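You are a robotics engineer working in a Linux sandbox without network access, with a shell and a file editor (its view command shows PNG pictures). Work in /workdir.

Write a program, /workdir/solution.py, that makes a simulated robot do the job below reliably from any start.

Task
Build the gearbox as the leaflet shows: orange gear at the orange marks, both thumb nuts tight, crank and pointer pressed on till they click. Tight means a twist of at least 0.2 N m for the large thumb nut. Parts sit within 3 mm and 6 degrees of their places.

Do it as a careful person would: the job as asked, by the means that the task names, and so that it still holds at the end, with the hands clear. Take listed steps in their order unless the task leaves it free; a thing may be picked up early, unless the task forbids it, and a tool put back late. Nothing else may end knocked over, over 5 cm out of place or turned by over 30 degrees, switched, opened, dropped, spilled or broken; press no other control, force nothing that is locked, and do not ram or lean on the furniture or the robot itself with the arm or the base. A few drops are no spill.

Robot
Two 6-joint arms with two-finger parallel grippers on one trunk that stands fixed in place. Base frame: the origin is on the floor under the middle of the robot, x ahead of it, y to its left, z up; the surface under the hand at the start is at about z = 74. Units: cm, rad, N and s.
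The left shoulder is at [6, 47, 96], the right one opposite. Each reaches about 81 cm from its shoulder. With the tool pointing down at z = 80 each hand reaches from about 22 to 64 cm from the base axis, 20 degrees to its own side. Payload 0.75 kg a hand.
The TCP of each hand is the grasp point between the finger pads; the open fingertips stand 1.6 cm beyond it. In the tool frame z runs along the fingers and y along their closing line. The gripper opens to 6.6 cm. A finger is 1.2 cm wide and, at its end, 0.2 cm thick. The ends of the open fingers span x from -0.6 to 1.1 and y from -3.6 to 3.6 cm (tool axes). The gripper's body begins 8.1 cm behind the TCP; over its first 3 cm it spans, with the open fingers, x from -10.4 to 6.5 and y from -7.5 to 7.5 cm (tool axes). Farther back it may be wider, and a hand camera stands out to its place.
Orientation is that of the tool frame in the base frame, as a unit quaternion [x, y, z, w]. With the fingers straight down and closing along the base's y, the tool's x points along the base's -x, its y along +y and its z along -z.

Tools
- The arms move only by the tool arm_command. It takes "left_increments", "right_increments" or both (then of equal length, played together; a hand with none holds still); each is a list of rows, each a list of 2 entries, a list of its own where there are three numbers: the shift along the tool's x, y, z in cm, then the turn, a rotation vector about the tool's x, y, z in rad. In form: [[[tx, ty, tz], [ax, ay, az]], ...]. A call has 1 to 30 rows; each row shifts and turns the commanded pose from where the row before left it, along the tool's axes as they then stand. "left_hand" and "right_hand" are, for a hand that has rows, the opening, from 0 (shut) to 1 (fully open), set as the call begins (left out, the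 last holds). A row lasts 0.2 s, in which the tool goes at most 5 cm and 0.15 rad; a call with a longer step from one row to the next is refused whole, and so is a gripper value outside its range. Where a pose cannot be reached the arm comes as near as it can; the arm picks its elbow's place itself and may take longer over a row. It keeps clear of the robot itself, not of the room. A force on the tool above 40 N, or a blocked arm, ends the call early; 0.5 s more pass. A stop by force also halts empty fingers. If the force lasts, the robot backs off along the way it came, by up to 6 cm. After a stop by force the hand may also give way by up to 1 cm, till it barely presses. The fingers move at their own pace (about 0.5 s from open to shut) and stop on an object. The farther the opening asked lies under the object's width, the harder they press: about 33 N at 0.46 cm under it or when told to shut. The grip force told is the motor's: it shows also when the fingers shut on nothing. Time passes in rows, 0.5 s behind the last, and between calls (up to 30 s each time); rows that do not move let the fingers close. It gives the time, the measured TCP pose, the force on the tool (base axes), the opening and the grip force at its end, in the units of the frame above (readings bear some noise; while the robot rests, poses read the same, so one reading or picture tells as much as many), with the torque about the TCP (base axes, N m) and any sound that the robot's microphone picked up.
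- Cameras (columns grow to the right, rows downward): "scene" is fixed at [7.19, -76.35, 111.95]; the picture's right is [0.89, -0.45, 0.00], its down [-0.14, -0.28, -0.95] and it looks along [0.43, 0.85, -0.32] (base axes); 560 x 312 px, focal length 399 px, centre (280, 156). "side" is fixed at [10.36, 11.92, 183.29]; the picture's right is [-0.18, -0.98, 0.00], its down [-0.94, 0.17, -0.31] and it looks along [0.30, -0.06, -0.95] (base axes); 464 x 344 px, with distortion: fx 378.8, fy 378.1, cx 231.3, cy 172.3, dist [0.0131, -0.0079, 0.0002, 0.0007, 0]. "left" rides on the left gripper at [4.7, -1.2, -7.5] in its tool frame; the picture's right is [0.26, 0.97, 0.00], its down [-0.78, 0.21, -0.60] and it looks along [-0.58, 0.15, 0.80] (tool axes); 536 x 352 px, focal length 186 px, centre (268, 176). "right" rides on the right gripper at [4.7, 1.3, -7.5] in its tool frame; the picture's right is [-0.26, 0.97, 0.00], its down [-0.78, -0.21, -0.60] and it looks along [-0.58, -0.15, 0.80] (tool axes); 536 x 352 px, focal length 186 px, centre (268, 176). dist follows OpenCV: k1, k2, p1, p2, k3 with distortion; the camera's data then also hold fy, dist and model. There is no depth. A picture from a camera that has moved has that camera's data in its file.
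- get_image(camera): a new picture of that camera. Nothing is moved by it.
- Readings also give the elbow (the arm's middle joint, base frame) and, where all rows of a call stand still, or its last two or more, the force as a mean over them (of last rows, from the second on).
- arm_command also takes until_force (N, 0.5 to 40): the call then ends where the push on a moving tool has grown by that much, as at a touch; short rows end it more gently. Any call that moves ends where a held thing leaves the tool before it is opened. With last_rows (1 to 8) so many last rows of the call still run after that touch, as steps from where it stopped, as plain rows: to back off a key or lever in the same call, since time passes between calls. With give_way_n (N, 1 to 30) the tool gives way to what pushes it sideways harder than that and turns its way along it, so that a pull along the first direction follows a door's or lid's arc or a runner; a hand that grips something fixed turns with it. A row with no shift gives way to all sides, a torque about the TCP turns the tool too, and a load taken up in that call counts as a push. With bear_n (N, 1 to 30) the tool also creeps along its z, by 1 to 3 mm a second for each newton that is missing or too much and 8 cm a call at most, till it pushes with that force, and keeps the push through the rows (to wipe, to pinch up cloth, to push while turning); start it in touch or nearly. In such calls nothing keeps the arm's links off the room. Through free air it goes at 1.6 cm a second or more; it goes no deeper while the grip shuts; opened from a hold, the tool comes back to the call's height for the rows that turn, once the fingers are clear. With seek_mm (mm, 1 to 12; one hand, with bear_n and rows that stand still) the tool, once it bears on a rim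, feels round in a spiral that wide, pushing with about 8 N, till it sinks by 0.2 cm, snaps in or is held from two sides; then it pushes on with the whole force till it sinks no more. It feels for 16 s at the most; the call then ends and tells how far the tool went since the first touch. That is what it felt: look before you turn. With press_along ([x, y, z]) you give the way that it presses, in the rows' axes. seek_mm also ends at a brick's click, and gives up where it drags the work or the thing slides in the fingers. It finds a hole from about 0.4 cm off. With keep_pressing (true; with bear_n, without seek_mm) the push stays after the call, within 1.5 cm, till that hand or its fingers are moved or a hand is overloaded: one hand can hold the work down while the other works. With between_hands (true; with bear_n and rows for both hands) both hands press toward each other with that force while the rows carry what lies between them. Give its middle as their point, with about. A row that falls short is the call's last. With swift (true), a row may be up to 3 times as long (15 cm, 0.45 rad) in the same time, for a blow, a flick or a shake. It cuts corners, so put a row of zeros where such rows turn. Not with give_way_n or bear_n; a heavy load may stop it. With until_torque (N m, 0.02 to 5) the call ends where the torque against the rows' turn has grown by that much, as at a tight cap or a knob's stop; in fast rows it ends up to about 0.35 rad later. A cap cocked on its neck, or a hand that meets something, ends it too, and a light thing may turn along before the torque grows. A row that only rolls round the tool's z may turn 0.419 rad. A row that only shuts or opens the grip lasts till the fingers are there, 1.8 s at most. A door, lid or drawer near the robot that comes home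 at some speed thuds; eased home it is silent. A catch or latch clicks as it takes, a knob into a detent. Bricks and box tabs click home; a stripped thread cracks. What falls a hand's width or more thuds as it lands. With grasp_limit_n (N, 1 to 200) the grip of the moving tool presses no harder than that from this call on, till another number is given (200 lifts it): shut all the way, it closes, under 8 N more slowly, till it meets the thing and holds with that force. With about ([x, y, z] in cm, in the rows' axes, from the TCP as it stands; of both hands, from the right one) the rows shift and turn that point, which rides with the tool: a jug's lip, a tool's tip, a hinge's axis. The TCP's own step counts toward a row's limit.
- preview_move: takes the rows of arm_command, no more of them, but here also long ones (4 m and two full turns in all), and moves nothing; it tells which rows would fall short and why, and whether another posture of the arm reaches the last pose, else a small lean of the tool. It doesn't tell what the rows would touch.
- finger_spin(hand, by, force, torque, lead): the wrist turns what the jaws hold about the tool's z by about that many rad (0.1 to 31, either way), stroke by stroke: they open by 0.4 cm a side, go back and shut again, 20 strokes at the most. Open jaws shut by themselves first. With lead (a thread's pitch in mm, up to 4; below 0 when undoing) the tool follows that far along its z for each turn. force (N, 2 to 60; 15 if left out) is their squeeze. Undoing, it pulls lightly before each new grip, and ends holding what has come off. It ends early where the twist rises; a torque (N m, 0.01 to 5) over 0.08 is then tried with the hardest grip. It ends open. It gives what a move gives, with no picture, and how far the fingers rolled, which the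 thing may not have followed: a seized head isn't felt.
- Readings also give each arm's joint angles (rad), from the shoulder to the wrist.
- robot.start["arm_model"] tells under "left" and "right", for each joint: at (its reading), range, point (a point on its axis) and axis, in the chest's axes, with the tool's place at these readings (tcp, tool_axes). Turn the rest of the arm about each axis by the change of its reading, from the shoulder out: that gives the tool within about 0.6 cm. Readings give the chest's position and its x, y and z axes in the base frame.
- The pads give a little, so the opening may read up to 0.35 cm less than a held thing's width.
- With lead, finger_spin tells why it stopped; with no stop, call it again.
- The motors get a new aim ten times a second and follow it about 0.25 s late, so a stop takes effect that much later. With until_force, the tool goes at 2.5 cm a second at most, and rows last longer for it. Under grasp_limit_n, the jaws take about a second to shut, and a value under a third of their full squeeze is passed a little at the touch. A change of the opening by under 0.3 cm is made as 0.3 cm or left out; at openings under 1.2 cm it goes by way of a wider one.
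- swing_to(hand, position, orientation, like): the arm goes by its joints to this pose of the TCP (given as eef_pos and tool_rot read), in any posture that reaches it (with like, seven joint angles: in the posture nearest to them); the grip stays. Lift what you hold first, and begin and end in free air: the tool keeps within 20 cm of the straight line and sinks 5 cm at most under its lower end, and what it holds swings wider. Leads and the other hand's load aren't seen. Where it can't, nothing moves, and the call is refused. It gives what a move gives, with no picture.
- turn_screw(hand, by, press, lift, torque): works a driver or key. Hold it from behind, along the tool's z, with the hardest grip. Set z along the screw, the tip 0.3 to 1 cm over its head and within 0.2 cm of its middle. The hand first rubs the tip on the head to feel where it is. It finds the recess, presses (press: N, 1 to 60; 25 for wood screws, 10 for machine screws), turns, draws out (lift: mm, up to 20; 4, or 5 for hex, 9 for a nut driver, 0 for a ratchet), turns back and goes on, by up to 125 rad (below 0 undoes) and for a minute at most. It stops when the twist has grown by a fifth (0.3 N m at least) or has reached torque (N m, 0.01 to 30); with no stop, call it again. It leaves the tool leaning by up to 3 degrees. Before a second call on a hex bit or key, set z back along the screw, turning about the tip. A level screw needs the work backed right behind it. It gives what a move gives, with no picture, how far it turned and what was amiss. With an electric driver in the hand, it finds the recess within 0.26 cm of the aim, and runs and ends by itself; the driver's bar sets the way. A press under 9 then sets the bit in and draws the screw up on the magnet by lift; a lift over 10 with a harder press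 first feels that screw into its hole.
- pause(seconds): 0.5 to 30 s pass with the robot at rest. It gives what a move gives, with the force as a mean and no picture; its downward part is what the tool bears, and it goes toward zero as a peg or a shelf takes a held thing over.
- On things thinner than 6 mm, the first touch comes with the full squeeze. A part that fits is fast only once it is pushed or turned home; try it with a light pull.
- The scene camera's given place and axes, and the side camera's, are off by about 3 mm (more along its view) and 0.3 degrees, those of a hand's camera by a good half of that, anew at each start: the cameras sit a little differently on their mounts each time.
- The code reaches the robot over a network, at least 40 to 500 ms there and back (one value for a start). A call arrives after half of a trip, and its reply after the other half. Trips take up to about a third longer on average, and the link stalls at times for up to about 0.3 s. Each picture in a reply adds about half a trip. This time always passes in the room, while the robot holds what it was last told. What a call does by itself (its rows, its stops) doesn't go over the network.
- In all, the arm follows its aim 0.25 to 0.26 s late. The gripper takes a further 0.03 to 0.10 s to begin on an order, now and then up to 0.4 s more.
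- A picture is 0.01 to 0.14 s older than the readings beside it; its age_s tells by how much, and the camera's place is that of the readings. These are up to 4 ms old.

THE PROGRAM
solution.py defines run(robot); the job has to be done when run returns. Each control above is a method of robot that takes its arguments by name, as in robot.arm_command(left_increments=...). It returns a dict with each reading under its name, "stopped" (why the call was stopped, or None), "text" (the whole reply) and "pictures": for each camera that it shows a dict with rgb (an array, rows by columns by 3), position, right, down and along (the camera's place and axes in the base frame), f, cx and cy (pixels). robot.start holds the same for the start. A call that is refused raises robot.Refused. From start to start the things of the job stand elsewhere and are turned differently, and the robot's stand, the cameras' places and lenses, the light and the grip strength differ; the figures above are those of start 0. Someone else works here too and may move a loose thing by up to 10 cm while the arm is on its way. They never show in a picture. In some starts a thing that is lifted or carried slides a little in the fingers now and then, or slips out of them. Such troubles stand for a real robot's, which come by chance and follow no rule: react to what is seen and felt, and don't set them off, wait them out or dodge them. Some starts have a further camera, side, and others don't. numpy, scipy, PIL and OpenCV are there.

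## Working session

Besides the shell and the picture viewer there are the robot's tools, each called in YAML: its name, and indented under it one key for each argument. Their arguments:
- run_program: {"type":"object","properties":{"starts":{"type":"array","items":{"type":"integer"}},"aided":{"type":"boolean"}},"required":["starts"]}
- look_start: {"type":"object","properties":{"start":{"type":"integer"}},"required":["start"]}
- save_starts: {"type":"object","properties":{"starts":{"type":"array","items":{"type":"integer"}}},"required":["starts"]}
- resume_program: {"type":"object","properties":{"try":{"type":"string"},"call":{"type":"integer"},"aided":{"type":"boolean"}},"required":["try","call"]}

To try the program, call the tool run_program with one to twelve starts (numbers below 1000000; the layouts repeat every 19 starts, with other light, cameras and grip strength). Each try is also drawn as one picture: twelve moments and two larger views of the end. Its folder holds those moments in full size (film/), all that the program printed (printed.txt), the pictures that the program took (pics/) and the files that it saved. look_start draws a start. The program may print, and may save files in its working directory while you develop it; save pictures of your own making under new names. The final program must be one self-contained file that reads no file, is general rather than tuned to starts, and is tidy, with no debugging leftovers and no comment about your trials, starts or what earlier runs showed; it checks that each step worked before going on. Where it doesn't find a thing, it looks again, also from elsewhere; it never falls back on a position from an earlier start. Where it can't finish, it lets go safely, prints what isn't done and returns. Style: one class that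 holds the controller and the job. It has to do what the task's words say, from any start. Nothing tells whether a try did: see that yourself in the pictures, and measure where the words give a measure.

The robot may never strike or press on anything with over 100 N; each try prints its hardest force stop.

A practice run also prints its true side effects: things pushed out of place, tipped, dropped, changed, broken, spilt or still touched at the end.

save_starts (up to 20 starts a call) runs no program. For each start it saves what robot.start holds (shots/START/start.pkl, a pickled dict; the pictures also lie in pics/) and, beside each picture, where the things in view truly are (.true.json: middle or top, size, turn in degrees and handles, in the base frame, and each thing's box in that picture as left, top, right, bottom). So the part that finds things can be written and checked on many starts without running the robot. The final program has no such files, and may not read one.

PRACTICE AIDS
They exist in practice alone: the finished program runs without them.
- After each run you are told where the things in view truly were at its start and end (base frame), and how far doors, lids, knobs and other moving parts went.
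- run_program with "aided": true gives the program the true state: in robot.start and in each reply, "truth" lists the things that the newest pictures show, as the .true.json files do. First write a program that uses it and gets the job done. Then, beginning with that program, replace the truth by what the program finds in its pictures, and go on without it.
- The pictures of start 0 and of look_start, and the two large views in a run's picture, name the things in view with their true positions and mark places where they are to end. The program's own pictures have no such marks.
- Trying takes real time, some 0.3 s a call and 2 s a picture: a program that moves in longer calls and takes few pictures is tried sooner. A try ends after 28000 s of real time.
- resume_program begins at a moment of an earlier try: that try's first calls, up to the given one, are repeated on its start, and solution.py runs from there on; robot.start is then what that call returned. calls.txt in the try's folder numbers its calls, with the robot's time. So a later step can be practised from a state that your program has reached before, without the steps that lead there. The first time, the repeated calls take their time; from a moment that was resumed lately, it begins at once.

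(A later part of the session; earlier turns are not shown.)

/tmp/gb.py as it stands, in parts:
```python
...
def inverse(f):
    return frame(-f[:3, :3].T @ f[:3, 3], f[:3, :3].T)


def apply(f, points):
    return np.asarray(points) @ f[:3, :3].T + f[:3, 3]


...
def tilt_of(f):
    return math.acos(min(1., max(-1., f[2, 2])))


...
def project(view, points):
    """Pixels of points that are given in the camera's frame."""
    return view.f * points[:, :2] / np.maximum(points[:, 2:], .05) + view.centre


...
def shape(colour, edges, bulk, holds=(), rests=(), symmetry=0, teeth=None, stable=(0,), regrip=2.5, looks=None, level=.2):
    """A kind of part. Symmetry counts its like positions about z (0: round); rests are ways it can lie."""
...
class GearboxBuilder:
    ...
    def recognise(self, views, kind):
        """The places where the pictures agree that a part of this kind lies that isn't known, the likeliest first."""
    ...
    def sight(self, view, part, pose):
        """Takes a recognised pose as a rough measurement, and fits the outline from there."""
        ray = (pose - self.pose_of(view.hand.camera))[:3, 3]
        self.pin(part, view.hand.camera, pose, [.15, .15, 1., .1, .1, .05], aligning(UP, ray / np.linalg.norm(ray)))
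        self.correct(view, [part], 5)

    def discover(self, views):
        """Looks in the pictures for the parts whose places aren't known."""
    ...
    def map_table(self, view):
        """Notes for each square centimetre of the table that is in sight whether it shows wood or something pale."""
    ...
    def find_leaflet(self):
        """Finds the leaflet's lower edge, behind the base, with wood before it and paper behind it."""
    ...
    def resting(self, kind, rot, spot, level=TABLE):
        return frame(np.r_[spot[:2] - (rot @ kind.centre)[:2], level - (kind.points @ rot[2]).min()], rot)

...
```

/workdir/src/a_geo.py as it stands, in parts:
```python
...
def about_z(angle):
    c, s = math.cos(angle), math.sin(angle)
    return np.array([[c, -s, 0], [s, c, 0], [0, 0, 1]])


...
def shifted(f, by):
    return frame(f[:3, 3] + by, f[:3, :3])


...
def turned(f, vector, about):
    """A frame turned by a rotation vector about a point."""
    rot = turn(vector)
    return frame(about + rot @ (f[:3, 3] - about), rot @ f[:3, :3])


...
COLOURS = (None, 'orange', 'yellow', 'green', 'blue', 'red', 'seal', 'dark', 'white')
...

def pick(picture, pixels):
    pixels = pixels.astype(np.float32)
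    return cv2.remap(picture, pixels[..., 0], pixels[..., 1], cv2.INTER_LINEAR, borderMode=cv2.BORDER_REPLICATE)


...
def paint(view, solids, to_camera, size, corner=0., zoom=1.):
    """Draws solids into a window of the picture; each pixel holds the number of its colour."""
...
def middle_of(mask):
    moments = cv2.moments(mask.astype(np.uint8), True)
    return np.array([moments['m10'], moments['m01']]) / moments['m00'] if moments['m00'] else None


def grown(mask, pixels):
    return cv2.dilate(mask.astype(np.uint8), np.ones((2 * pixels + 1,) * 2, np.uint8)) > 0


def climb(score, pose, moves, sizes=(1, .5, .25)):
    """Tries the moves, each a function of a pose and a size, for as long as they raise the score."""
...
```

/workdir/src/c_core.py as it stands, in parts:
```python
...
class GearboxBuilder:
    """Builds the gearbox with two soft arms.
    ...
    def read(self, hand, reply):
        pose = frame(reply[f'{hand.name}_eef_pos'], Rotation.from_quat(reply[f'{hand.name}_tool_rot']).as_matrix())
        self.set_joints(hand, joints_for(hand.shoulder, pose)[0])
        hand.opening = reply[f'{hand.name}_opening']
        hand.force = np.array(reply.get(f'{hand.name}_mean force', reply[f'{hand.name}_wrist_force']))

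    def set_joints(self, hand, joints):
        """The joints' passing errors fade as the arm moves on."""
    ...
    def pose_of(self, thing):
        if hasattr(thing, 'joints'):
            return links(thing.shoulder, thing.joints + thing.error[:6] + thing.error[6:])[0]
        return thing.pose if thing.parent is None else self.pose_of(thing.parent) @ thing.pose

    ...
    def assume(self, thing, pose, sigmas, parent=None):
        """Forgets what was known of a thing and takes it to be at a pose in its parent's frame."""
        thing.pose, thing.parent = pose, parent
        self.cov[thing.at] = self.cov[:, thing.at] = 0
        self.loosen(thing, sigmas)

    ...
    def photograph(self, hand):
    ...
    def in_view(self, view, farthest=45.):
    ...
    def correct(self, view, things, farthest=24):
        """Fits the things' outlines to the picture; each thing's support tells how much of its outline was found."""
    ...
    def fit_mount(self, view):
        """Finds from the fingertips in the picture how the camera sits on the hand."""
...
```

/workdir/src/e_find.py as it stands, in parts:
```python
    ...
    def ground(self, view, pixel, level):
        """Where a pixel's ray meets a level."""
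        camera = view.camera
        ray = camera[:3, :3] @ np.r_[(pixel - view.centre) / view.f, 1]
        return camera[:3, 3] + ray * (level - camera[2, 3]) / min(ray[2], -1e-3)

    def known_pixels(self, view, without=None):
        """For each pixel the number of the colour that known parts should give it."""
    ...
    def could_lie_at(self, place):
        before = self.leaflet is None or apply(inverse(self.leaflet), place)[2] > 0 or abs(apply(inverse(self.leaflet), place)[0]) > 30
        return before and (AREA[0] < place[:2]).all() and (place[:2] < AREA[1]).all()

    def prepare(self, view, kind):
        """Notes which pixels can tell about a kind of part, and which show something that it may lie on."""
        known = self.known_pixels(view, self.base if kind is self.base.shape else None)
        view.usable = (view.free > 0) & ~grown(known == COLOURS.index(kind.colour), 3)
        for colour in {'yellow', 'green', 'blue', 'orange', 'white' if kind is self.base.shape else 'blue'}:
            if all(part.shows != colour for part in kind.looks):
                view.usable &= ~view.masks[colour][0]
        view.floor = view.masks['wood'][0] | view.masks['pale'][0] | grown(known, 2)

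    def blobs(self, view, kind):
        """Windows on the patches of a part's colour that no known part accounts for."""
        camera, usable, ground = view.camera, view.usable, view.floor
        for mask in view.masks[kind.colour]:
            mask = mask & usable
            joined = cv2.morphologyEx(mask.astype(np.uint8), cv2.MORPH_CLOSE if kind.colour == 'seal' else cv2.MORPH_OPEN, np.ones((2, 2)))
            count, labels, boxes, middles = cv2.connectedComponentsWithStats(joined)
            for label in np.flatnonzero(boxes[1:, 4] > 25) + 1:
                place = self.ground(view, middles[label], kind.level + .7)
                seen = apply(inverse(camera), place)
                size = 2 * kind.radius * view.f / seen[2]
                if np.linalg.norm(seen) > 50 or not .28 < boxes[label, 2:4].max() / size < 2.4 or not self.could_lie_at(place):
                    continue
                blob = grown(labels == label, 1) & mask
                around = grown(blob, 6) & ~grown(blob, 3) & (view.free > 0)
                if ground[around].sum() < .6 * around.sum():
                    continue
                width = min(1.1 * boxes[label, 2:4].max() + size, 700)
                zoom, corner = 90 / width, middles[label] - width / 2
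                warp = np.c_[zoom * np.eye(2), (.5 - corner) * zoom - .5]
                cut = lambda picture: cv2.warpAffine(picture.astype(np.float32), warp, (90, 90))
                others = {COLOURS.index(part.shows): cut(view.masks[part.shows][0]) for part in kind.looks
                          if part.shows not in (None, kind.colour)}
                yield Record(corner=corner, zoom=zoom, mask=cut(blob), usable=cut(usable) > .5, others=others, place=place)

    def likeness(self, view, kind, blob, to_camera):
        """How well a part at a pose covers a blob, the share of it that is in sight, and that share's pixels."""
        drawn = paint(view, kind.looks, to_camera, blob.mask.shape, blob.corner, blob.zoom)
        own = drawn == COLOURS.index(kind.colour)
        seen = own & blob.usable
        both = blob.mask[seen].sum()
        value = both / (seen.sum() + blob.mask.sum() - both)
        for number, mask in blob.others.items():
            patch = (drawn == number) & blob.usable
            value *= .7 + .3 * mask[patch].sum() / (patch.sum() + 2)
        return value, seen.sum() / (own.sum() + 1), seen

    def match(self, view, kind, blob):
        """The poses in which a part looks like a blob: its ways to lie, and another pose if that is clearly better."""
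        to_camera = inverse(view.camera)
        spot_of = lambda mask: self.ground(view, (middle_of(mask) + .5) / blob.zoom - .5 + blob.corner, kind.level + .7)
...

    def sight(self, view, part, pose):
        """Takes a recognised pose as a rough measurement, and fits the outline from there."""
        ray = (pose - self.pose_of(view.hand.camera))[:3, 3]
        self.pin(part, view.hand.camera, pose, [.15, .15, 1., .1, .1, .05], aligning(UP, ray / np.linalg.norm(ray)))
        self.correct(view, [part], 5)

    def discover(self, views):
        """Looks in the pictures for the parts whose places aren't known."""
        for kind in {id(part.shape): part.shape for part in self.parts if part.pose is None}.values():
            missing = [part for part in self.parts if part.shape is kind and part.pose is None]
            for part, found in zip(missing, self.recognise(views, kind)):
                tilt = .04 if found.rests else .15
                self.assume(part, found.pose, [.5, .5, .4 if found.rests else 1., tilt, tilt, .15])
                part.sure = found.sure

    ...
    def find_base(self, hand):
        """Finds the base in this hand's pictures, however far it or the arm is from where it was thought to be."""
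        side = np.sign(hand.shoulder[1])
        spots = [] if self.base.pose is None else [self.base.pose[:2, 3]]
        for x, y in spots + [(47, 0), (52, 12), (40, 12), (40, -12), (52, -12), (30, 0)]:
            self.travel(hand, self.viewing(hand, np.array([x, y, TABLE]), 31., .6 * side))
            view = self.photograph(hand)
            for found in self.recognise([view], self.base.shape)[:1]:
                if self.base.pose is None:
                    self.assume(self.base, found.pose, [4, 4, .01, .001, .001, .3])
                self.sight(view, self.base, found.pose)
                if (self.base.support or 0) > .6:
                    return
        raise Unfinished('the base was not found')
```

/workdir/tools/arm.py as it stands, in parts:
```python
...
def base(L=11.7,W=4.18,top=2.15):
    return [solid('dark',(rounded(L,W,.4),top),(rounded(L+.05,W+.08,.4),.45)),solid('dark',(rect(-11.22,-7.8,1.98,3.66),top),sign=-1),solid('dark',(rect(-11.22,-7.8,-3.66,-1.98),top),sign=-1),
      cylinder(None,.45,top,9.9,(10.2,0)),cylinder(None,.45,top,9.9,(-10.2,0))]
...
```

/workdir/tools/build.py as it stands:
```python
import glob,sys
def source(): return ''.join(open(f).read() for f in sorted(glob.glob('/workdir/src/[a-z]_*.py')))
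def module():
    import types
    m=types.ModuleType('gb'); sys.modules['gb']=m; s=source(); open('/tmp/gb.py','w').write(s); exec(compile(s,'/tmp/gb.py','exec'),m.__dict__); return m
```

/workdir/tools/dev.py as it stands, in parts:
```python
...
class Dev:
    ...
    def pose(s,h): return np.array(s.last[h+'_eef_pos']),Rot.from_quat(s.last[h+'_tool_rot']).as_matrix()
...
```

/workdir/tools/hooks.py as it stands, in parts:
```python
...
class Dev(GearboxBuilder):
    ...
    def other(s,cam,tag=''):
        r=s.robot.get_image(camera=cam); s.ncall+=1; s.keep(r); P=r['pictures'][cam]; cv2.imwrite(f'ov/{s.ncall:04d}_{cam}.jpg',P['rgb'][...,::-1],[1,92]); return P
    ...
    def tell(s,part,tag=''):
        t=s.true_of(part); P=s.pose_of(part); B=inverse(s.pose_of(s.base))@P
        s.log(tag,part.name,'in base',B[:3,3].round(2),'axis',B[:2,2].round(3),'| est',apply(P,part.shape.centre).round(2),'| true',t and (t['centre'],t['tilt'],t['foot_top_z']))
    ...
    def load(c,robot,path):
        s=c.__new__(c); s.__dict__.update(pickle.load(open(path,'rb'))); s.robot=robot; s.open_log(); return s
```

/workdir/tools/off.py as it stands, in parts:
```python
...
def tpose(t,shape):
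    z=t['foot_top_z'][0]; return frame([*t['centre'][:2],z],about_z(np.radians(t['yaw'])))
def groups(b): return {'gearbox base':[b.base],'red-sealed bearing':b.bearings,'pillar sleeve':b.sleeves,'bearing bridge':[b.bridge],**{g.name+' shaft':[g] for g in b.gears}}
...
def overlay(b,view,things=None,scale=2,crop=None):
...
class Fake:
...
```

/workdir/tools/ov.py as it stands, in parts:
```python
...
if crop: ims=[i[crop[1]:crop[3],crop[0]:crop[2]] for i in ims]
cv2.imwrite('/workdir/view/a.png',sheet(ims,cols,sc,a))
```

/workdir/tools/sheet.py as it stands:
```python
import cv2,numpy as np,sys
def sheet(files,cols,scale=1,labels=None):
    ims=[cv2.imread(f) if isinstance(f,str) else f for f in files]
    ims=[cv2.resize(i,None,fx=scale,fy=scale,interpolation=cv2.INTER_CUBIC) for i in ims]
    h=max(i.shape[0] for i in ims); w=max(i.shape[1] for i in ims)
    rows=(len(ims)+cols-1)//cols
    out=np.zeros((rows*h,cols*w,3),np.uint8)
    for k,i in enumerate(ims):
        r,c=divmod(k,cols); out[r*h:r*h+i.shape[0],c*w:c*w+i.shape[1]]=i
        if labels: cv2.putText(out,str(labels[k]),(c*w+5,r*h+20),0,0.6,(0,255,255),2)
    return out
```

```bash
cd /workdir && cat > tools/sv.py <<'EOF'
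from off import *
def survey(n):
    d=pickle.load(open(glob.glob(f'/workdir/runs/01[45]_start{n}/survey.pkl')[-1],'rb')); rb=Fake(d['start']); b=GearboxBuilder(rb); return d,rb,b
def shot(b,rb,s):
    for h in b.hands: b.read(h,s['reply'])
    rb.pic=s['pic']; return b.photograph([h for h in b.hands if h.name==s['hand']][0])
def all_truth(d):
    T={}
    for s in d['shots']:
        for t in s['truth']: T[t['name'],tuple(np.round(np.array(t['centre'])/2))]=t
    return list(T.values())
def true_err(b,T,part):
    name=[n for n,L in groups(b).items() if any(p is part for p in L)]
    c=apply(b.pose_of(part),part.shape.centre)
    if not name: return f'{c.round(1)}t{np.degrees(tilt_of(part.pose)):.0f}'
    t=min([t for t in T if t['name']==name[0]],key=lambda t:np.linalg.norm(c-t['centre'])); e=c-t['centre']
    if part is b.base: e[2]=0
    dt=np.degrees(tilt_of(part.pose))-t['tilt']
    return f'{np.linalg.norm(e):.1f}'+(f'/t{dt:.0f}' if abs(dt)>6 else '')
def replay(n):
    d,rb,b=survey(n); V=[]
    for s in d['shots']:
        v=shot(b,rb,s)
        if s['tag']=='mount': b.fit_mount(v); continue
        if s['tag']=='find':
            f=b.recognise([v],b.base.shape)
            if f:
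                if b.base.pose is None: b.assume(b.base,f[0].pose,[4,4,.01,.001,.001,.3])
                b.sight(v,b.base,f[0].pose)
        else:
            b.cov[v.hand.at, v.hand.at][6:, 6:] += np.diag(np.square(.25 * JOINT_WANDER)); b.correct(v,b.in_view(v,32.)); b.map_table(v)
            if s['tag']=='cal': b.find_leaflet()
        V.append(v)
    return d,rb,b,V
EOF
cat > tools/t_find.py <<'EOF'
from sv import *
for n in map(int,sys.argv[1:]):
    t0=time.time(); d,rb,b,V=replay(n); T=all_truth(d); ims=[]
    print(n,'leaflet',round(b.find_leaflet(),2),b.leaflet is not None and (b.leaflet[:2,3]-b.base.pose[:2,3]).round(1),[np.sqrt(np.diag(b.cov)[h.at][:6]).round(3) for h in b.hands])
    b.review(V) if hasattr(b,'review') else b.discover(V)
    for v in V:
        b.set_joints(v.hand,v.joints); im=overlay(b,v,scale=1)
        if b.leaflet is not None:
            px=project(v,apply(inverse(b.pose_of(v.hand.camera))@b.leaflet,[[-21,10,0],[-21,0,0],[21,0,0],[21,10,0]])); cv2.polylines(im,[np.clip(px,-5000,5000).astype(np.int32)],False,(255,0,255))
        ims.append(im[:190])
    print('   ',f'{time.time()-t0:.1f}s',' '.join(f"{p.name[:2]}{'' if p.sure else '?'}:{true_err(b,T,p) if p.pose is not None else 'MISSING'}" for p in b.parts))
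    cv2.imwrite(f'/workdir/view/f{n}R.png',sheet(ims[:13],3,1)); cv2.imwrite(f'/workdir/view/f{n}L.png',sheet(ims[13:],3,1))
EOF
(python tools/t_find.py 29 30 31 32 33 > /tmp/a.txt 2>&1 &  python tools/t_find.py 34 35 36 37 38 > /tmp/b.txt 2>&1; wait); cat /tmp/a.txt /tmp/b.txt; grep -c . runs/014_start29/log.txt; grep -h '!!' runs/014_*/log.txt | head
```

```text
29 leaflet 2.21 [18.5 -1. ] [array([0.004, 0.005, 0.007, 0.005, 0.005, 0.007]), array([0.003, 0.005, 0.009, 0.005, 0.006, 0.007])]
    30.9s ba?:0.3 be:0.8 be:0.4 be:0.9 be:1.4 be:0.4 be:0.5 be:0.6 be:1.1 or:0.3 bl:0.3 ye:1.7 gr:0.5 sl:0.7 sl:0.9 br:1.1 th:[ 49.8 -23.8  74.9]t6 th:[ 32.3 -10.2  74.7]t0 po:[54.9 63.5 75. ]t180 cr:[31.7 34.6 74.9]t93
30 leaflet 2.04 [19. -2.] [array([0.004, 0.005, 0.008, 0.005, 0.006, 0.007]), array([0.004, 0.006, 0.01 , 0.006, 0.008, 0.008])]
    36.5s ba?:1.7 be:2.2 be:2.3 be:2.2 be:1.9 be:1.9 be:2.1 be:2.5 be:1.8 or:1.4 bl:2.2 ye:0.8 gr:0.8 sl?:21.1/t90 sl:2.1/t9 br:1.9 th:[ 54.7 -31.7  76.5]t0 th?:[58.6 28.  75.3]t0 po:[68.2 13.7 74.8]t36 cr:[49.9 24.1 75.2]t142
31 leaflet 2.15 [21. -1.] [array([0.004, 0.005, 0.008, 0.005, 0.006, 0.007]), array([0.004, 0.006, 0.009, 0.005, 0.006, 0.007])]
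    28.5s ba?:0.1 be:1.6 be:1.6 be:1.8 be:1.5 be:1.8/t6 be:1.4 be:1.4 be:1.5 or:4.4/t99 bl:0.6 ye:1.0 gr:1.8/t56 sl:25.3/t84 sl:0.4 br:2.3 th:[ 54.7 -35.1  74.9]t0 th:[ 40.4 -43.   74.7]t0 po:[33.1 38.8 74.8]t180 cr:[34.7  3.6 75.1]t90
32 leaflet 1.86 [14.5 -2. ] [array([0.004, 0.005, 0.008, 0.005, 0.006, 0.008]), array([0.004, 0.005, 0.008, 0.005, 0.005, 0.007])]
    25.0s ba?:0.4 be:0.7 be:0.3 be:0.9 be:0.3 be:0.7 be:0.5 be:0.6 be:0.6 or:0.9 bl?:0.3 ye:0.4 gr?:2.0/t118 sl:30.9/t34 sl:0.9 br:0.8 th:[ 42.5 -44.6  74.9]t0 th:[ 28.6 -30.1  75. ]t12 po:[52.9  4.1 75.3]t50 cr:[31.1  4.6 75.1]t95
33 leaflet 2.18 [18.  3.] [array([0.005, 0.005, 0.008, 0.006, 0.006, 0.008]), array([0.004, 0.005, 0.009, 0.006, 0.006, 0.009])]
    28.3s ba?:0.1 be:0.6 be:0.4 be:0.3 be:0.7 be:0.4 be:0.1 be:0.2 be:0.7 or:0.4 bl:0.6 ye?:0.3 gr:1.5/t56 sl:0.2 sl:10.9/t90 br:0.9 th:[ 45.5 -34.3  74.6]t0 th?:[ 27.1 -32.6  74.6]t0 po:[68.9 44.7 74.8]t84 cr:[31.2 20.  75. ]t92
34 leaflet 2.25 [19.5 -5. ] [array([0.004, 0.005, 0.008, 0.006, 0.006, 0.008]), array([0.004, 0.005, 0.009, 0.005, 0.006, 0.008])]
    32.7s ba?:0.5 be:0.3 be:0.2 be:0.8 be:0.7 be:0.7 be:0.7 be:0.3 be:0.9 or:0.9 bl:0.4 ye:1.1 gr:0.9 sl:16.5/t90 sl:0.6 br:0.8/t9 th:[ 49.4 -33.5  74.7]t0 th:[ 55.5 -39.2  74.7]t0 po:[58.9 -6.  74.8]t90 cr:[39.8 25.2 75.3]t109
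35 leaflet 2.24 [20. -1.] [array([0.004, 0.005, 0.008, 0.005, 0.005, 0.007]), array([0.004, 0.005, 0.009, 0.005, 0.006, 0.007])]
    22.0s ba?:0.2 be:1.1 be:1.4 be:1.2 be:1.2 be:0.8 be:0.9 be:0.8 be:0.8 or:0.3 bl:0.5 ye:0.3 gr:0.6 sl:0.5 sl:0.5 br:1.3 th:[ 51.7 -29.9  74.6]t0 th:[ 32.8 -27.9  74.7]t0 po:[55.3 60.6 75.1]t82 cr:[28.  25.8 75.3]t95
36 leaflet 2.2 [17.5 -2. ] [array([0.004, 0.005, 0.008, 0.005, 0.006, 0.008]), array([0.004, 0.005, 0.009, 0.005, 0.006, 0.008])]
    26.2s ba?:0.3 be:0.9 be:1.2 be:1.5 be:1.0 be:1.3 be:1.0 be:1.5 be:1.1 or:0.8 bl:0.4 ye:0.1 gr:0.8 sl:1.2 sl:0.6 br:1.5 th:[ 49.1 -33.9  74.6]t0 th:[ 37.9 -43.8  74.6]t0 po:[59.4  9.5 74.8]t90 cr?:[32.4 26.3 76.1]t23
37 leaflet 2.23 [18.  1.] [array([0.004, 0.005, 0.008, 0.005, 0.006, 0.008]), array([0.004, 0.005, 0.009, 0.005, 0.006, 0.007])]
Traceback (most recent call last):
  File "/workdir/tools/t_find.py", line 5, in <module>
    b.review(V) if hasattr(b,'review') else b.discover(V)
                                            ~~~~~~~~~~^^^
  File "/tmp/gb.py", line 1078, in discover
    for part, found in zip(missing, self.recognise(views, kind)):
                                    ~~~~~~~~~~~~~~^^^^^^^^^^^^^
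  File "/tmp/gb.py", line 1057, in recognise
    found = [one for view in views for blob in self.blobs(view, kind) for one in self.match(view, kind, blob)]
                                                                                 ~~~~~~~~~~^^^^^^^^^^^^^^^^^^
  File "/tmp/gb.py", line 1004, in match
    goal, trials = spot_of(blob.mask > .3), []
                   ~~~~~~~^^^^^^^^^^^^^^^^
  File "/tmp/gb.py", line 1003, in <lambda>
    spot_of = lambda mask: self.ground(view, (middle_of(mask) + .5) / blob.zoom - .5 + blob.corner, kind.level + .7)
                                              ~~~~~~~~~~~~~~~~^~~~
TypeError: unsupported operand type(s) for +: 'NoneType' and 'float'
62
```

View /workdir/view/f31L.png

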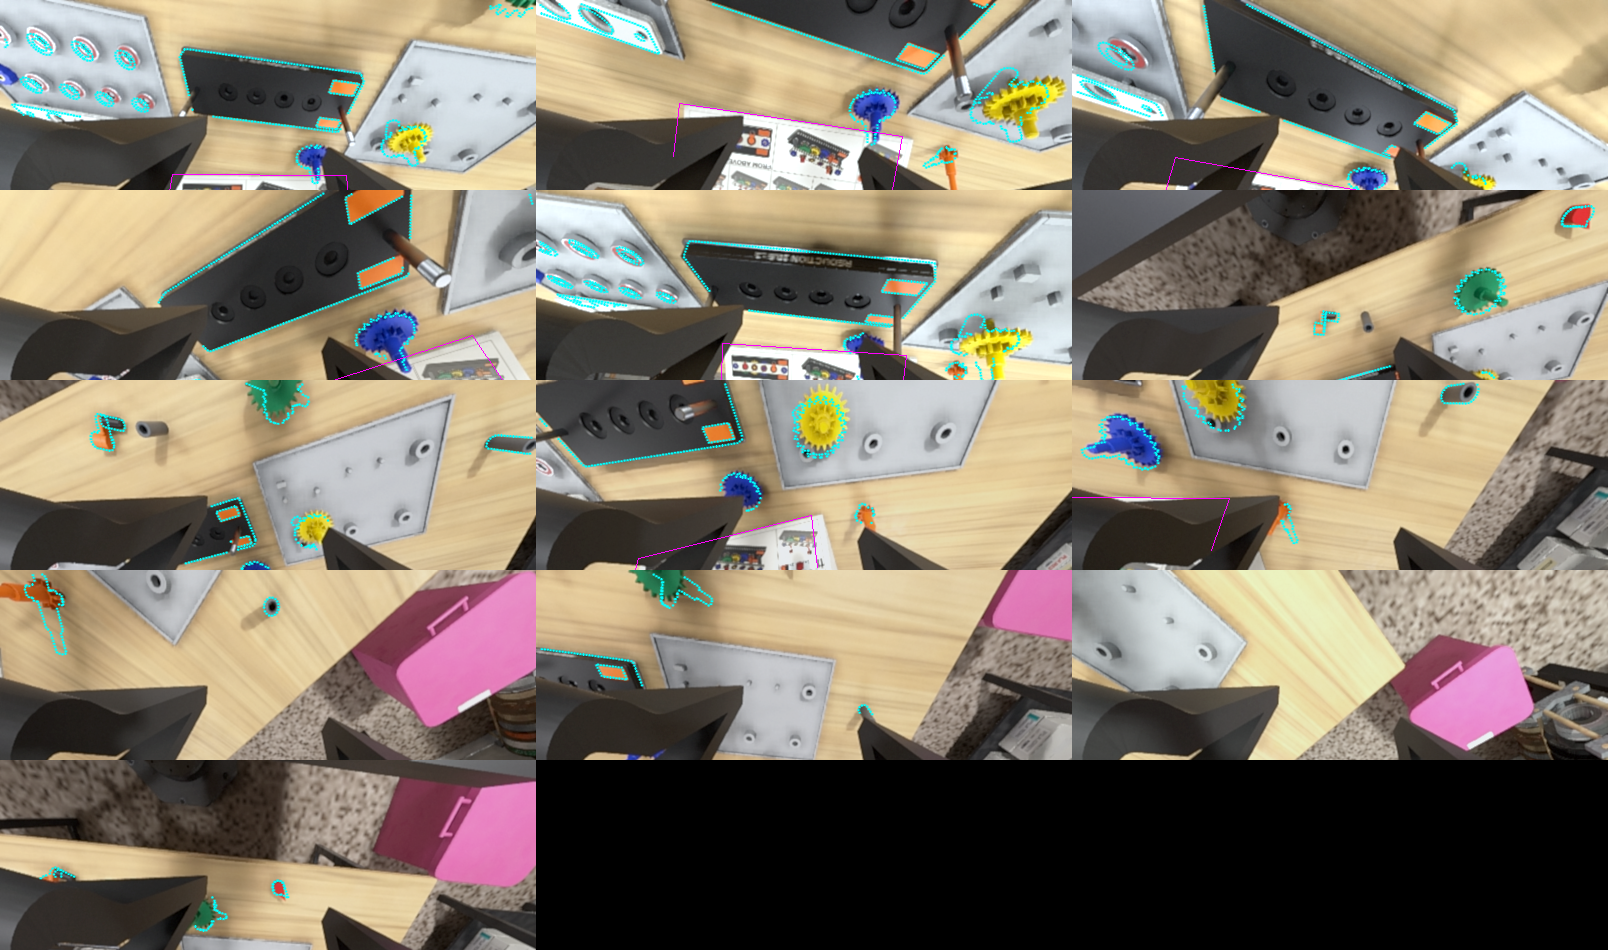

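```bash
cd /workdir && python - <<'EOF'
p='src/e_find.py'; s=open(p).read()
old=s[s.index('    def prepare(self'):s.index('    def sight(self')]
new='''    def blobs(self, view, kind):
        """Windows on the patches of a part's colour that no known part accounts for; notes which pixels can tell."""
        known = self.known_pixels(view, self.base if kind is self.base.shape else None)
        view.usable = (view.free > 0) & ~grown(known == COLOURS.index(kind.colour), 3)
        for colour in {'yellow', 'green', 'blue', 'orange', 'white' if kind is self.base.shape else 'blue'}:
            if all(part.shows != colour for part in kind.looks):
                view.usable &= ~view.masks[colour][0]
        floor = view.masks['wood'][0] | view.masks['pale'][0] | grown(known, 2)
        found = []
        for mask in view.masks[kind.colour]:
            mask = mask & view.usable
            joined = cv2.morphologyEx(mask.astype(np.uint8), cv2.MORPH_CLOSE if kind.colour == 'seal' else cv2.MORPH_OPEN, np.ones((2, 2)))
            _, labels, boxes, middles = cv2.connectedComponentsWithStats(joined)
            for label in np.flatnonzero(boxes[1:, 4] > 25) + 1:
                place = self.ground(view, middles[label], kind.level + .7)
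                seen = apply(inverse(view.camera), place)
                size = 2 * kind.radius * view.f / seen[2]
                if np.linalg.norm(seen) > 50 or not .25 < boxes[label, 2:4].max() / size < 2.4 or not self.could_lie_at(place):
                    continue
                blob = grown(labels == label, 1) & mask
                around = grown(blob, 6) & ~grown(blob, 3) & (view.free > 0)
                if floor[around].sum() < .55 * around.sum():
                    continue
                width = min(1.1 * boxes[label, 2:4].max() + size, 700)
                zoom, corner = 90 / width, middles[label] - width / 2
                cut = lambda picture: cv2.warpAffine(picture.astype(np.float32), np.c_[zoom * np.eye(2), (.5 - corner) * zoom - .5], (90, 90))
                others = {COLOURS.index(part.shows): cut(view.masks[part.shows][0]) for part in kind.looks
                          if part.shows not in (None, kind.colour)}
                found.append(Record(view=view, corner=corner, zoom=zoom, mask=cut(blob), usable=cut(view.usable) > .5, others=others,
                                    place=place, pixel=middles[label], middle=middle_of(cut(blob)),
                                    whole=(view.free[grown(blob, 2)] > 0).all() and not (blob[0].any() or blob[:, [0, -1]].any())))
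        return found

    def likeness(self, kind, blob, pose):
        """How well a part at a pose covers a blob, and how far the blob's middle lies from that of its picture."""
        drawn = paint(blob.view, kind.looks, inverse(blob.view.camera) @ pose, blob.mask.shape, blob.corner, blob.zoom)
        own = drawn == COLOURS.index(kind.colour)
        seen = own & blob.usable
        if not seen.any():
            return 0., np.zeros(2)
        both = blob.mask[seen].sum()
        value = both / (max(seen.sum(), .6 * own.sum()) + blob.mask.sum() - both)
        for number, mask in blob.others.items():
            patch = (drawn == number) & blob.usable
            value *= .7 + .3 * (mask[patch].sum() + 3) / (patch.sum() + 5)
        return value, (blob.middle - middle_of(seen)) / blob.zoom

    def guesses(self, kind, blob):
        """For each way that a part can lie, its number and the two poses that look most like a blob."""
        found, level = [], kind.level + .7
        for number, rest in enumerate(kind.rests):
            trials = []
            for step in range(1 if abs(rest[2, 2]) > .99 and not kind.symmetry else 20 // (kind.symmetry or 1)):
                pose = self.resting(kind, about_z(step * np.pi / 10) @ rest, blob.place, kind.level)
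                for _ in range(3):
                    value, miss = self.likeness(kind, blob, pose)
                    pose = shifted(pose, blob.place - self.ground(blob.view, blob.pixel - miss, level))
                trials.append((value, number, pose))
            found += sorted(trials, key=lambda trial: -trial[0])[:2]
        best = max(trial[0] for trial in found)
        return [(number, pose) for value, number, pose in found if value > max(.4, best - .3)]

    def votes(self, kind, pose, views, slack):
        """For each picture that can tell, how well it shows the part at a pose or within the slack of it, and its blob."""
        found = []
        for view in views:
            to_camera = inverse(view.camera) @ pose
            centre = apply(to_camera, kind.centre)
            if centre[2] < 5 or np.linalg.norm(centre) > 50:
                continue
            pixel, scale, trials = project(view, centre[None])[0], centre[2] / view.f, []
            for blob in view.blobs:
                if np.linalg.norm(blob.pixel - pixel) * scale < .8 * kind.radius + 2 * slack:
                    shift = view.camera[:3, :2] @ self.likeness(kind, blob, pose)[1] * scale
                    value = self.likeness(kind, blob, shifted(pose, shift))[0] * math.exp(-.15 * shift @ shift / slack ** 2)
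                    trials.append((value, blob))
            if trials:
                value, blob = max(trials, key=lambda trial: trial[0])
                found.append((max(value, .25), 1. if blob.whole else .4, blob))
            elif (pick(view.usable.view(np.uint8), project(view, apply(to_camera, kind.points[::7]))[None], 0) > 0).mean() > .9:
                found.append((.25, .5, None))
        return found

    def recognise(self, views, kind, slack):
        """The poses in which the pictures agree that a part of this kind lies that isn't known, the likeliest first."""
        for view in views:
            view.blobs = self.blobs(view, kind)

        def score(pose):
            votes = np.array([vote[:2] for vote in self.votes(kind, pose, views, slack)] + [(.4, .2)])
            lowest = apply(pose, kind.points)[:, 2].min() - kind.level
            return votes[:, 0] @ votes[:, 1] / votes[:, 1].sum() - .06 * max(0, abs(lowest) - .3) ** 2 / slack

        ways = .2 * math.sqrt(kind.radius) * np.eye(3)[:2 if kind is self.base.shape else 3]
        slides = [lambda pose, size, way=way: shifted(pose, size * way) for way in ways]
        turns = [lambda pose, size, axis=axis: turned(pose, size * axis, apply(pose, kind.centre)) for axis in .2 * np.eye(3)]
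        left, found = sorted((blob for view in views for blob in view.blobs), key=lambda blob: -blob.whole / blob.zoom), []
        while left:
            starts = [(score(pose) - .03 * (number > 0), number, pose) for number, pose in self.guesses(kind, left.pop(0))]
            trials = []
            for value, number, pose in sorted(starts, key=lambda start: -start[0])[:4]:
                if value > max(.36, max(start[0] for start in starts) - .12):
                    value, pose = climb(score, pose, slides + turns[2:])
                    trials.append(Record(value=value - .03 * (number > 0), pose=pose, rests=True))
                    if kind is not self.base.shape and .45 < value < .75:
                        value, pose = climb(score, pose, slides + turns)
                        trials.append(Record(value=value - .08, pose=pose, rests=False))
            best = max(trials, key=lambda trial: trial.value, default=None)
            if best and best.value > .48:
                seen = [blob for value, _, blob in self.votes(kind, best.pose, views, slack) if value > .5]
                best.centre, best.views = apply(best.pose, kind.centre), len(seen)
                found.append(best)
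                if best.value > .62:
                    left = [blob for blob in left if not any(blob.view is other.view and np.linalg.norm(blob.pixel - other.pixel) < 8 for other in seen)]
        found.sort(key=lambda one: -(one.value - .4) * min(one.views, 4) ** .5)
        return [one for k, one in enumerate(found)
                if all(np.linalg.norm((one.centre - other.centre)[:2]) > max(2, .8 * kind.radius) for other in found[:k])]

'''
s=s.replace(old,new)
s=s.replace("self.recognise([view], self.base.shape)[:1]","self.recognise([view], self.base.shape, 1.)[:1]")
s=s.replace("zip(missing, self.recognise(views, kind)):","zip(missing, self.recognise(views, kind, 1.)):")
s=s.replace("part.sure = found.sure","part.sure, part.found = False, found")
open(p,'w').write(s)
p='src/a_geo.py'; s=open(p).read()
s=s.replace('''def pick(picture, pixels):
    pixels = pixels.astype(np.float32)
    return cv2.remap(picture, pixels[..., 0], pixels[..., 1], cv2.INTER_LINEAR, borderMode=cv2.BORDER_REPLICATE)''','''def pick(picture, pixels, outside=None):
    pixels = pixels.astype(np.float32)
    border = cv2.BORDER_REPLICATE if outside is None else cv2.BORDER_CONSTANT
    return cv2.remap(picture, pixels[..., 0], pixels[..., 1], cv2.INTER_LINEAR, borderMode=border, borderValue=outside or 0)''')
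s=s.replace('''    moments = cv2.moments(mask.astype(np.uint8), True)
    return np.array([moments['m10'], moments['m01']]) / moments['m00'] if moments['m00'] else None''','''    moments = cv2.moments(mask.astype(np.float32))
    return np.array([moments['m10'], moments['m01']]) / (moments['m00'] + 1e-9)''')
open(p,'w').write(s)
p='tools/sv.py'; s=open(p).read(); s=s.replace("b.recognise([v],b.base.shape)","b.recognise([v],b.base.shape,1.)"); open(p,'w').write(s)
p='tools/t_find.py'; s=open(p).read()
s=s.replace("""f"{p.name[:2]}{'' if p.sure else '?'}:{true_err(b,T,p) if p.pose is not None else 'MISSING'}" for p in b.parts""","""f"{p.name[:2]}:{true_err(b,T,p)+(f'({p.found.value*100:.0f},{p.found.views})' if p.name!='bearing' or p.found.value<.6 else '') if p.pose is not None else 'MISSING'}" for p in b.parts[1:]""")
s=s.replace(",[np.sqrt(np.diag(b.cov)[h.at][:6]).round(3) for h in b.hands])",",end='')")
open(p,'w').write(s)
EOF
(python tools/t_find.py 29 30 31 32 33 > /tmp/a.txt 2>&1 &  python tools/t_find.py 34 35 36 37 38 > /tmp/b.txt 2>&1; wait); cat /tmp/a.txt /tmp/b.txt
```

```text
Traceback (most recent call last):
  File "/workdir/tools/t_find.py", line 3, in <module>
    t0=time.time(); d,rb,b,V=replay(n); T=all_truth(d); ims=[]
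                             ~~~~~~^^^
  File "/workdir/tools/sv.py", line 26, in replay
    f=b.recognise([v],b.base.shape,1.)
  File "/tmp/gb.py", line 1051, in recognise
    left, found = sorted((blob for view in views for blob in view.blobs), key=lambda blob: -blob.whole / blob.zoom), []
                  ~~~~~~^^^^^^^^^^^^^^^^^^^^^^^^^^^^^^^^^^^^^^^^^^^^^^^^^^^^^^^^^^^^^^^^^^^^^^^^^^^^^^^^^^^^^^^^^^^
  File "/tmp/gb.py", line 1051, in <lambda>
    left, found = sorted((blob for view in views for blob in view.blobs), key=lambda blob: -blob.whole / blob.zoom), []
                                                                                           ^^^^^^^^^^^
TypeError: The numpy boolean negative, the `-` operator, is not supported, use the `~` operator or the logical_not function instead.
Traceback (most recent call last):
  File "/workdir/tools/t_find.py", line 3, in <module>
    t0=time.time(); d,rb,b,V=replay(n); T=all_truth(d); ims=[]
                             ~~~~~~^^^
  File "/workdir/tools/sv.py", line 26, in replay
    f=b.recognise([v],b.base.shape,1.)
  File "/tmp/gb.py", line 1051, in recognise
    left, found = sorted((blob for view in views for blob in view.blobs), key=lambda blob: -blob.whole / blob.zoom), []
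                  ~~~~~~^^^^^^^^^^^^^^^^^^^^^^^^^^^^^^^^^^^^^^^^^^^^^^^^^^^^^^^^^^^^^^^^^^^^^^^^^^^^^^^^^^^^^^^^^^^
  File "/tmp/gb.py", line 1051, in <lambda>
    left, found = sorted((blob for view in views for blob in view.blobs), key=lambda blob: -blob.whole / blob.zoom), []
                                                                                           ^^^^^^^^^^^
TypeError: The numpy boolean negative, the `-` operator, is not supported, use the `~` operator or the logical_not function instead.
```

```bash
cd /workdir && sed -i 's|key=lambda blob: -blob.whole / blob.zoom)|key=lambda blob: (not blob.whole, blob.zoom))|' src/e_find.py && (python tools/t_find.py 29 30 31 32 33 > /tmp/a.txt 2>&1 &  python tools/t_find.py 34 35 36 37 38 > /tmp/b.txt 2>&1; wait); cat /tmp/a.txt /tmp/b.txt
```

```text
29 leaflet 2.21 [18.5 -1. ]    105.5s be:0.6 be:0.7 be:0.6 be:0.4 be:0.6 be:0.8(58,9) be:1.0(57,6) be:0.7(54,6) or:0.4(80,5) bl:0.5(85,5) ye:0.6(67,4) gr:0.8(74,2) sl:0.8(70,5) sl:0.8(67,12) br:MISSING th:[ 50.  -24.   75.1]t0(79,9) th:[ 32.8 -10.5  74.4]t0(71,5) po:[54.9 63.5 74.6]t0(74,3) cr:[31.5 34.8 74.8]t105(55,6)
30 leaflet 1.99 [19. -1.]    108.7s be:2.2(50,4) be:MISSING be:MISSING be:MISSING be:MISSING be:MISSING be:MISSING be:MISSING or:1.0(76,3) bl:1.4(73,8) ye:0.6(85,3) gr:1.1(54,4) sl:1.2(49,5) sl:30.8(55,1) br:MISSING th:[ 38.  -17.6  74.4]t0(59,4) th:[ 53.5 -31.4  75.5]t0(55,4) po:[69.1 14.3 74.5]t36(58,8) cr:[56.3 29.6 75.8]t28(62,1)
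31 leaflet 2.17 [21. -1.]    105.8s be:1.2(57,7) be:1.1(55,7) be:1.2(53,4) be:1.2(52,7) be:1.1(50,5) be:MISSING be:MISSING be:MISSING or:MISSING bl:0.8(72,10) ye:0.6(69,6) gr:0.3(55,2) sl:0.6(59,2) sl:0.6(52,2) br:MISSING th:[ 40.3 -42.8  74.4]t0(76,3) th:[ 54.6 -35.   75.2]t0(69,6) po:[33.3 38.8 74.4]t0(69,2) cr:MISSING
32 leaflet 1.88 [14.5 -2. ]    49.0s be:0.4 be:0.3 be:0.3 be:0.4 be:0.5(55,4) be:0.6(54,3) be:MISSING be:MISSING or:0.2(54,3) bl:0.6(75,2) ye:0.4(81,4) gr:2.7/t118(77,1) sl:1.0(52,1) sl:MISSING br:MISSING th:[ 42.4 -44.5  74.9]t0(82,4) th:[ 28.6 -30.7  74.5]t0(74,2) po:[53.   3.6 74.7]t0(72,14) cr:MISSING
33 leaflet 2.17 [18.  3.]    100.1s be:0.2 be:0.3 be:0.2 be:0.2 be:0.2(60,11) be:0.1(58,6) be:0.2(55,5) be:0.2(54,5) or:0.7(67,9) bl:0.5(65,7) ye:0.2(76,2) gr:0.5(76,3) sl:0.4(71,6) sl:0.1(61,3) br:MISSING th:[ 45.5 -34.2  75. ]t0(76,8) th:[ 27.3 -32.7  74.3]t0(75,1) po:[68.  45.3 74.6]t0(74,5) cr:[31.3 19.8 75.2]t96(66,4)
34 leaflet 2.25 [19.5 -5. ]    83.0s be:0.1 be:0.3 be:0.2 be:0.2 be:0.3 be:0.1(59,9) be:0.3(56,4) be:0.4(50,5) or:1.1(84,4) bl:0.2(83,5) ye:0.9(90,5) gr:1.2(54,3) sl:0.2(61,4) sl:0.8(55,3) br:MISSING th:[ 55.6 -39.3  74.4]t0(80,4) th:[ 48.9 -33.5  74.9]t0(79,8) po:[59.1 -5.7 74.7]t0(73,14) cr:MISSING
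35 leaflet 2.24 [20. -1.]    94.9s be:0.8 be:0.9 be:0.8 be:0.7 be:0.6(59,5) be:0.8(52,7) be:MISSING be:MISSING or:0.3(85,2) bl:0.8(79,5) ye:0.4(87,5) gr:0.3(73,8) sl:0.7(70,11) sl:0.3(66,4) br:MISSING th:[ 51.4 -29.6  74.9]t0(77,6) th:[ 32.9 -27.8  74.5]t0(74,2) po:[55.4 61.1 74.9]t180(69,3) cr:[27.4 26.6 74.8]t95(62,3)
36 leaflet 2.2 [17.5 -2. ]    71.8s be:0.6 be:0.8 be:0.7 be:0.5 be:0.5 be:0.9(60,8) be:0.8(58,5) be:MISSING or:0.5(71,5) bl:0.7(72,5) ye:0.1(72,3) gr:0.6(80,5) sl:7.8/t90(53,3) sl:0.8(50,3) br:MISSING th:[ 38.1 -43.8  74.2]t0(76,3) th:[ 48.9 -33.8  74.9]t0(71,7) po:[59.2 10.4 74.6]t0(68,17) cr:[32.1 28.2 74.4]t95(56,2)
37 leaflet 2.23 [18.  1.]    153.1s be:0.5 be:0.7(56,5) be:0.4(55,7) be:0.6(53,6) be:0.6(52,6) be:0.7(50,4) be:0.4(48,4) be:MISSING or:0.5(63,7) bl:0.6(65,1) ye:1.0/t48(68,4) gr:0.6(77,2) sl:0.6(64,5) sl:0.5(53,6) br:MISSING th:[ 49.2 -37.5  75.1]t0(65,4) th:[ 33.9 -33.9  74.4]t0(61,3) po:[59.4  9.9 74.9]t36(62,16) cr:[50.2 12.1 75.4]t95(62,2)
38 leaflet 2.12 [16.  1.]    120.3s be:0.2 be:0.3 be:0.3 be:0.5 be:0.5 be:0.3 be:0.3(60,7) be:0.4(57,6) or:0.6(72,6) bl:0.8(72,2) ye:0.4(82,4) gr:0.8(74,10) sl:0.2(54,4) sl:0.5/t9(66,1) br:MISSING th:[ 44.2 -33.6  74.6]t0(73,8) th:[ 29.5 -28.2  74.2]t0(72,1) po:[54.7 57.  74.6]t0(78,3) cr:[29.4 16.2 75. ]t95(62,4)
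```

```bash
cd /workdir && cat > tools/t_vote.py <<'EOF'
from sv import *
n=int(sys.argv[1]); d,rb,b,V=replay(n); T=all_truth(d)
name=sys.argv[2]; part=groups(b)[name][0]; kind=part.shape
t=[t for t in T if t['name']==name][int(sys.argv[3])]; pose=tpose(t,kind); print(t['centre'])
ims=[]
for k,v in enumerate(V):
    v.blobs=b.blobs(v,kind); r=b.votes(kind,pose,[v],1.)
    c=apply(inverse(v.camera)@pose,kind.centre); px=project(v,c[None])[0]
    if c[2]>5 and -20<px[0]<556 and -20<px[1]<250 and np.linalg.norm(c)<50:
        w=max(2.5*kind.radius*v.f/c[2],30); M=np.c_[np.eye(2)*200/w,100-px*200/w]
        im=np.clip(v.rgb[...,::-1],0,255).astype(np.uint8); im=cv2.warpAffine(im,M,(200,200))
        m=cv2.warpAffine((sum(x.astype(np.uint8) for x in v.masks[kind.colour])*80).astype(np.uint8),M,(200,200),flags=0)
        dr=cv2.warpAffine((paint(v,kind.looks,inverse(v.camera)@pose,v.free.shape)==COLOURS.index(kind.colour)).astype(np.uint8)*255,M,(200,200),flags=0)
        u=cv2.warpAffine((~v.usable).astype(np.uint8)*150,M,(200,200),flags=0)
        o=np.dstack([u,m,dr]); cv2.putText(o,f'{k} '+(f'{r[0][0]:.2f} w{r[0][1]} {"B" if r[0][2] else "-"}' if r else 'none'),(2,14),0,.5,(255,255,255))
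        ims.append(np.hstack([im,o]))
cv2.imwrite('/workdir/view/a.png',sheet(ims[:16],4,1))
EOF
python tools/t_vote.py 31 'bearing bridge' 0; cp view/a.png view/b.png; python tools/t_vote.py 31 'red-sealed bearing' 2
```

```text
[61.1, -24.2, 75.8]
[54.8, -23.8, 75.3]
```

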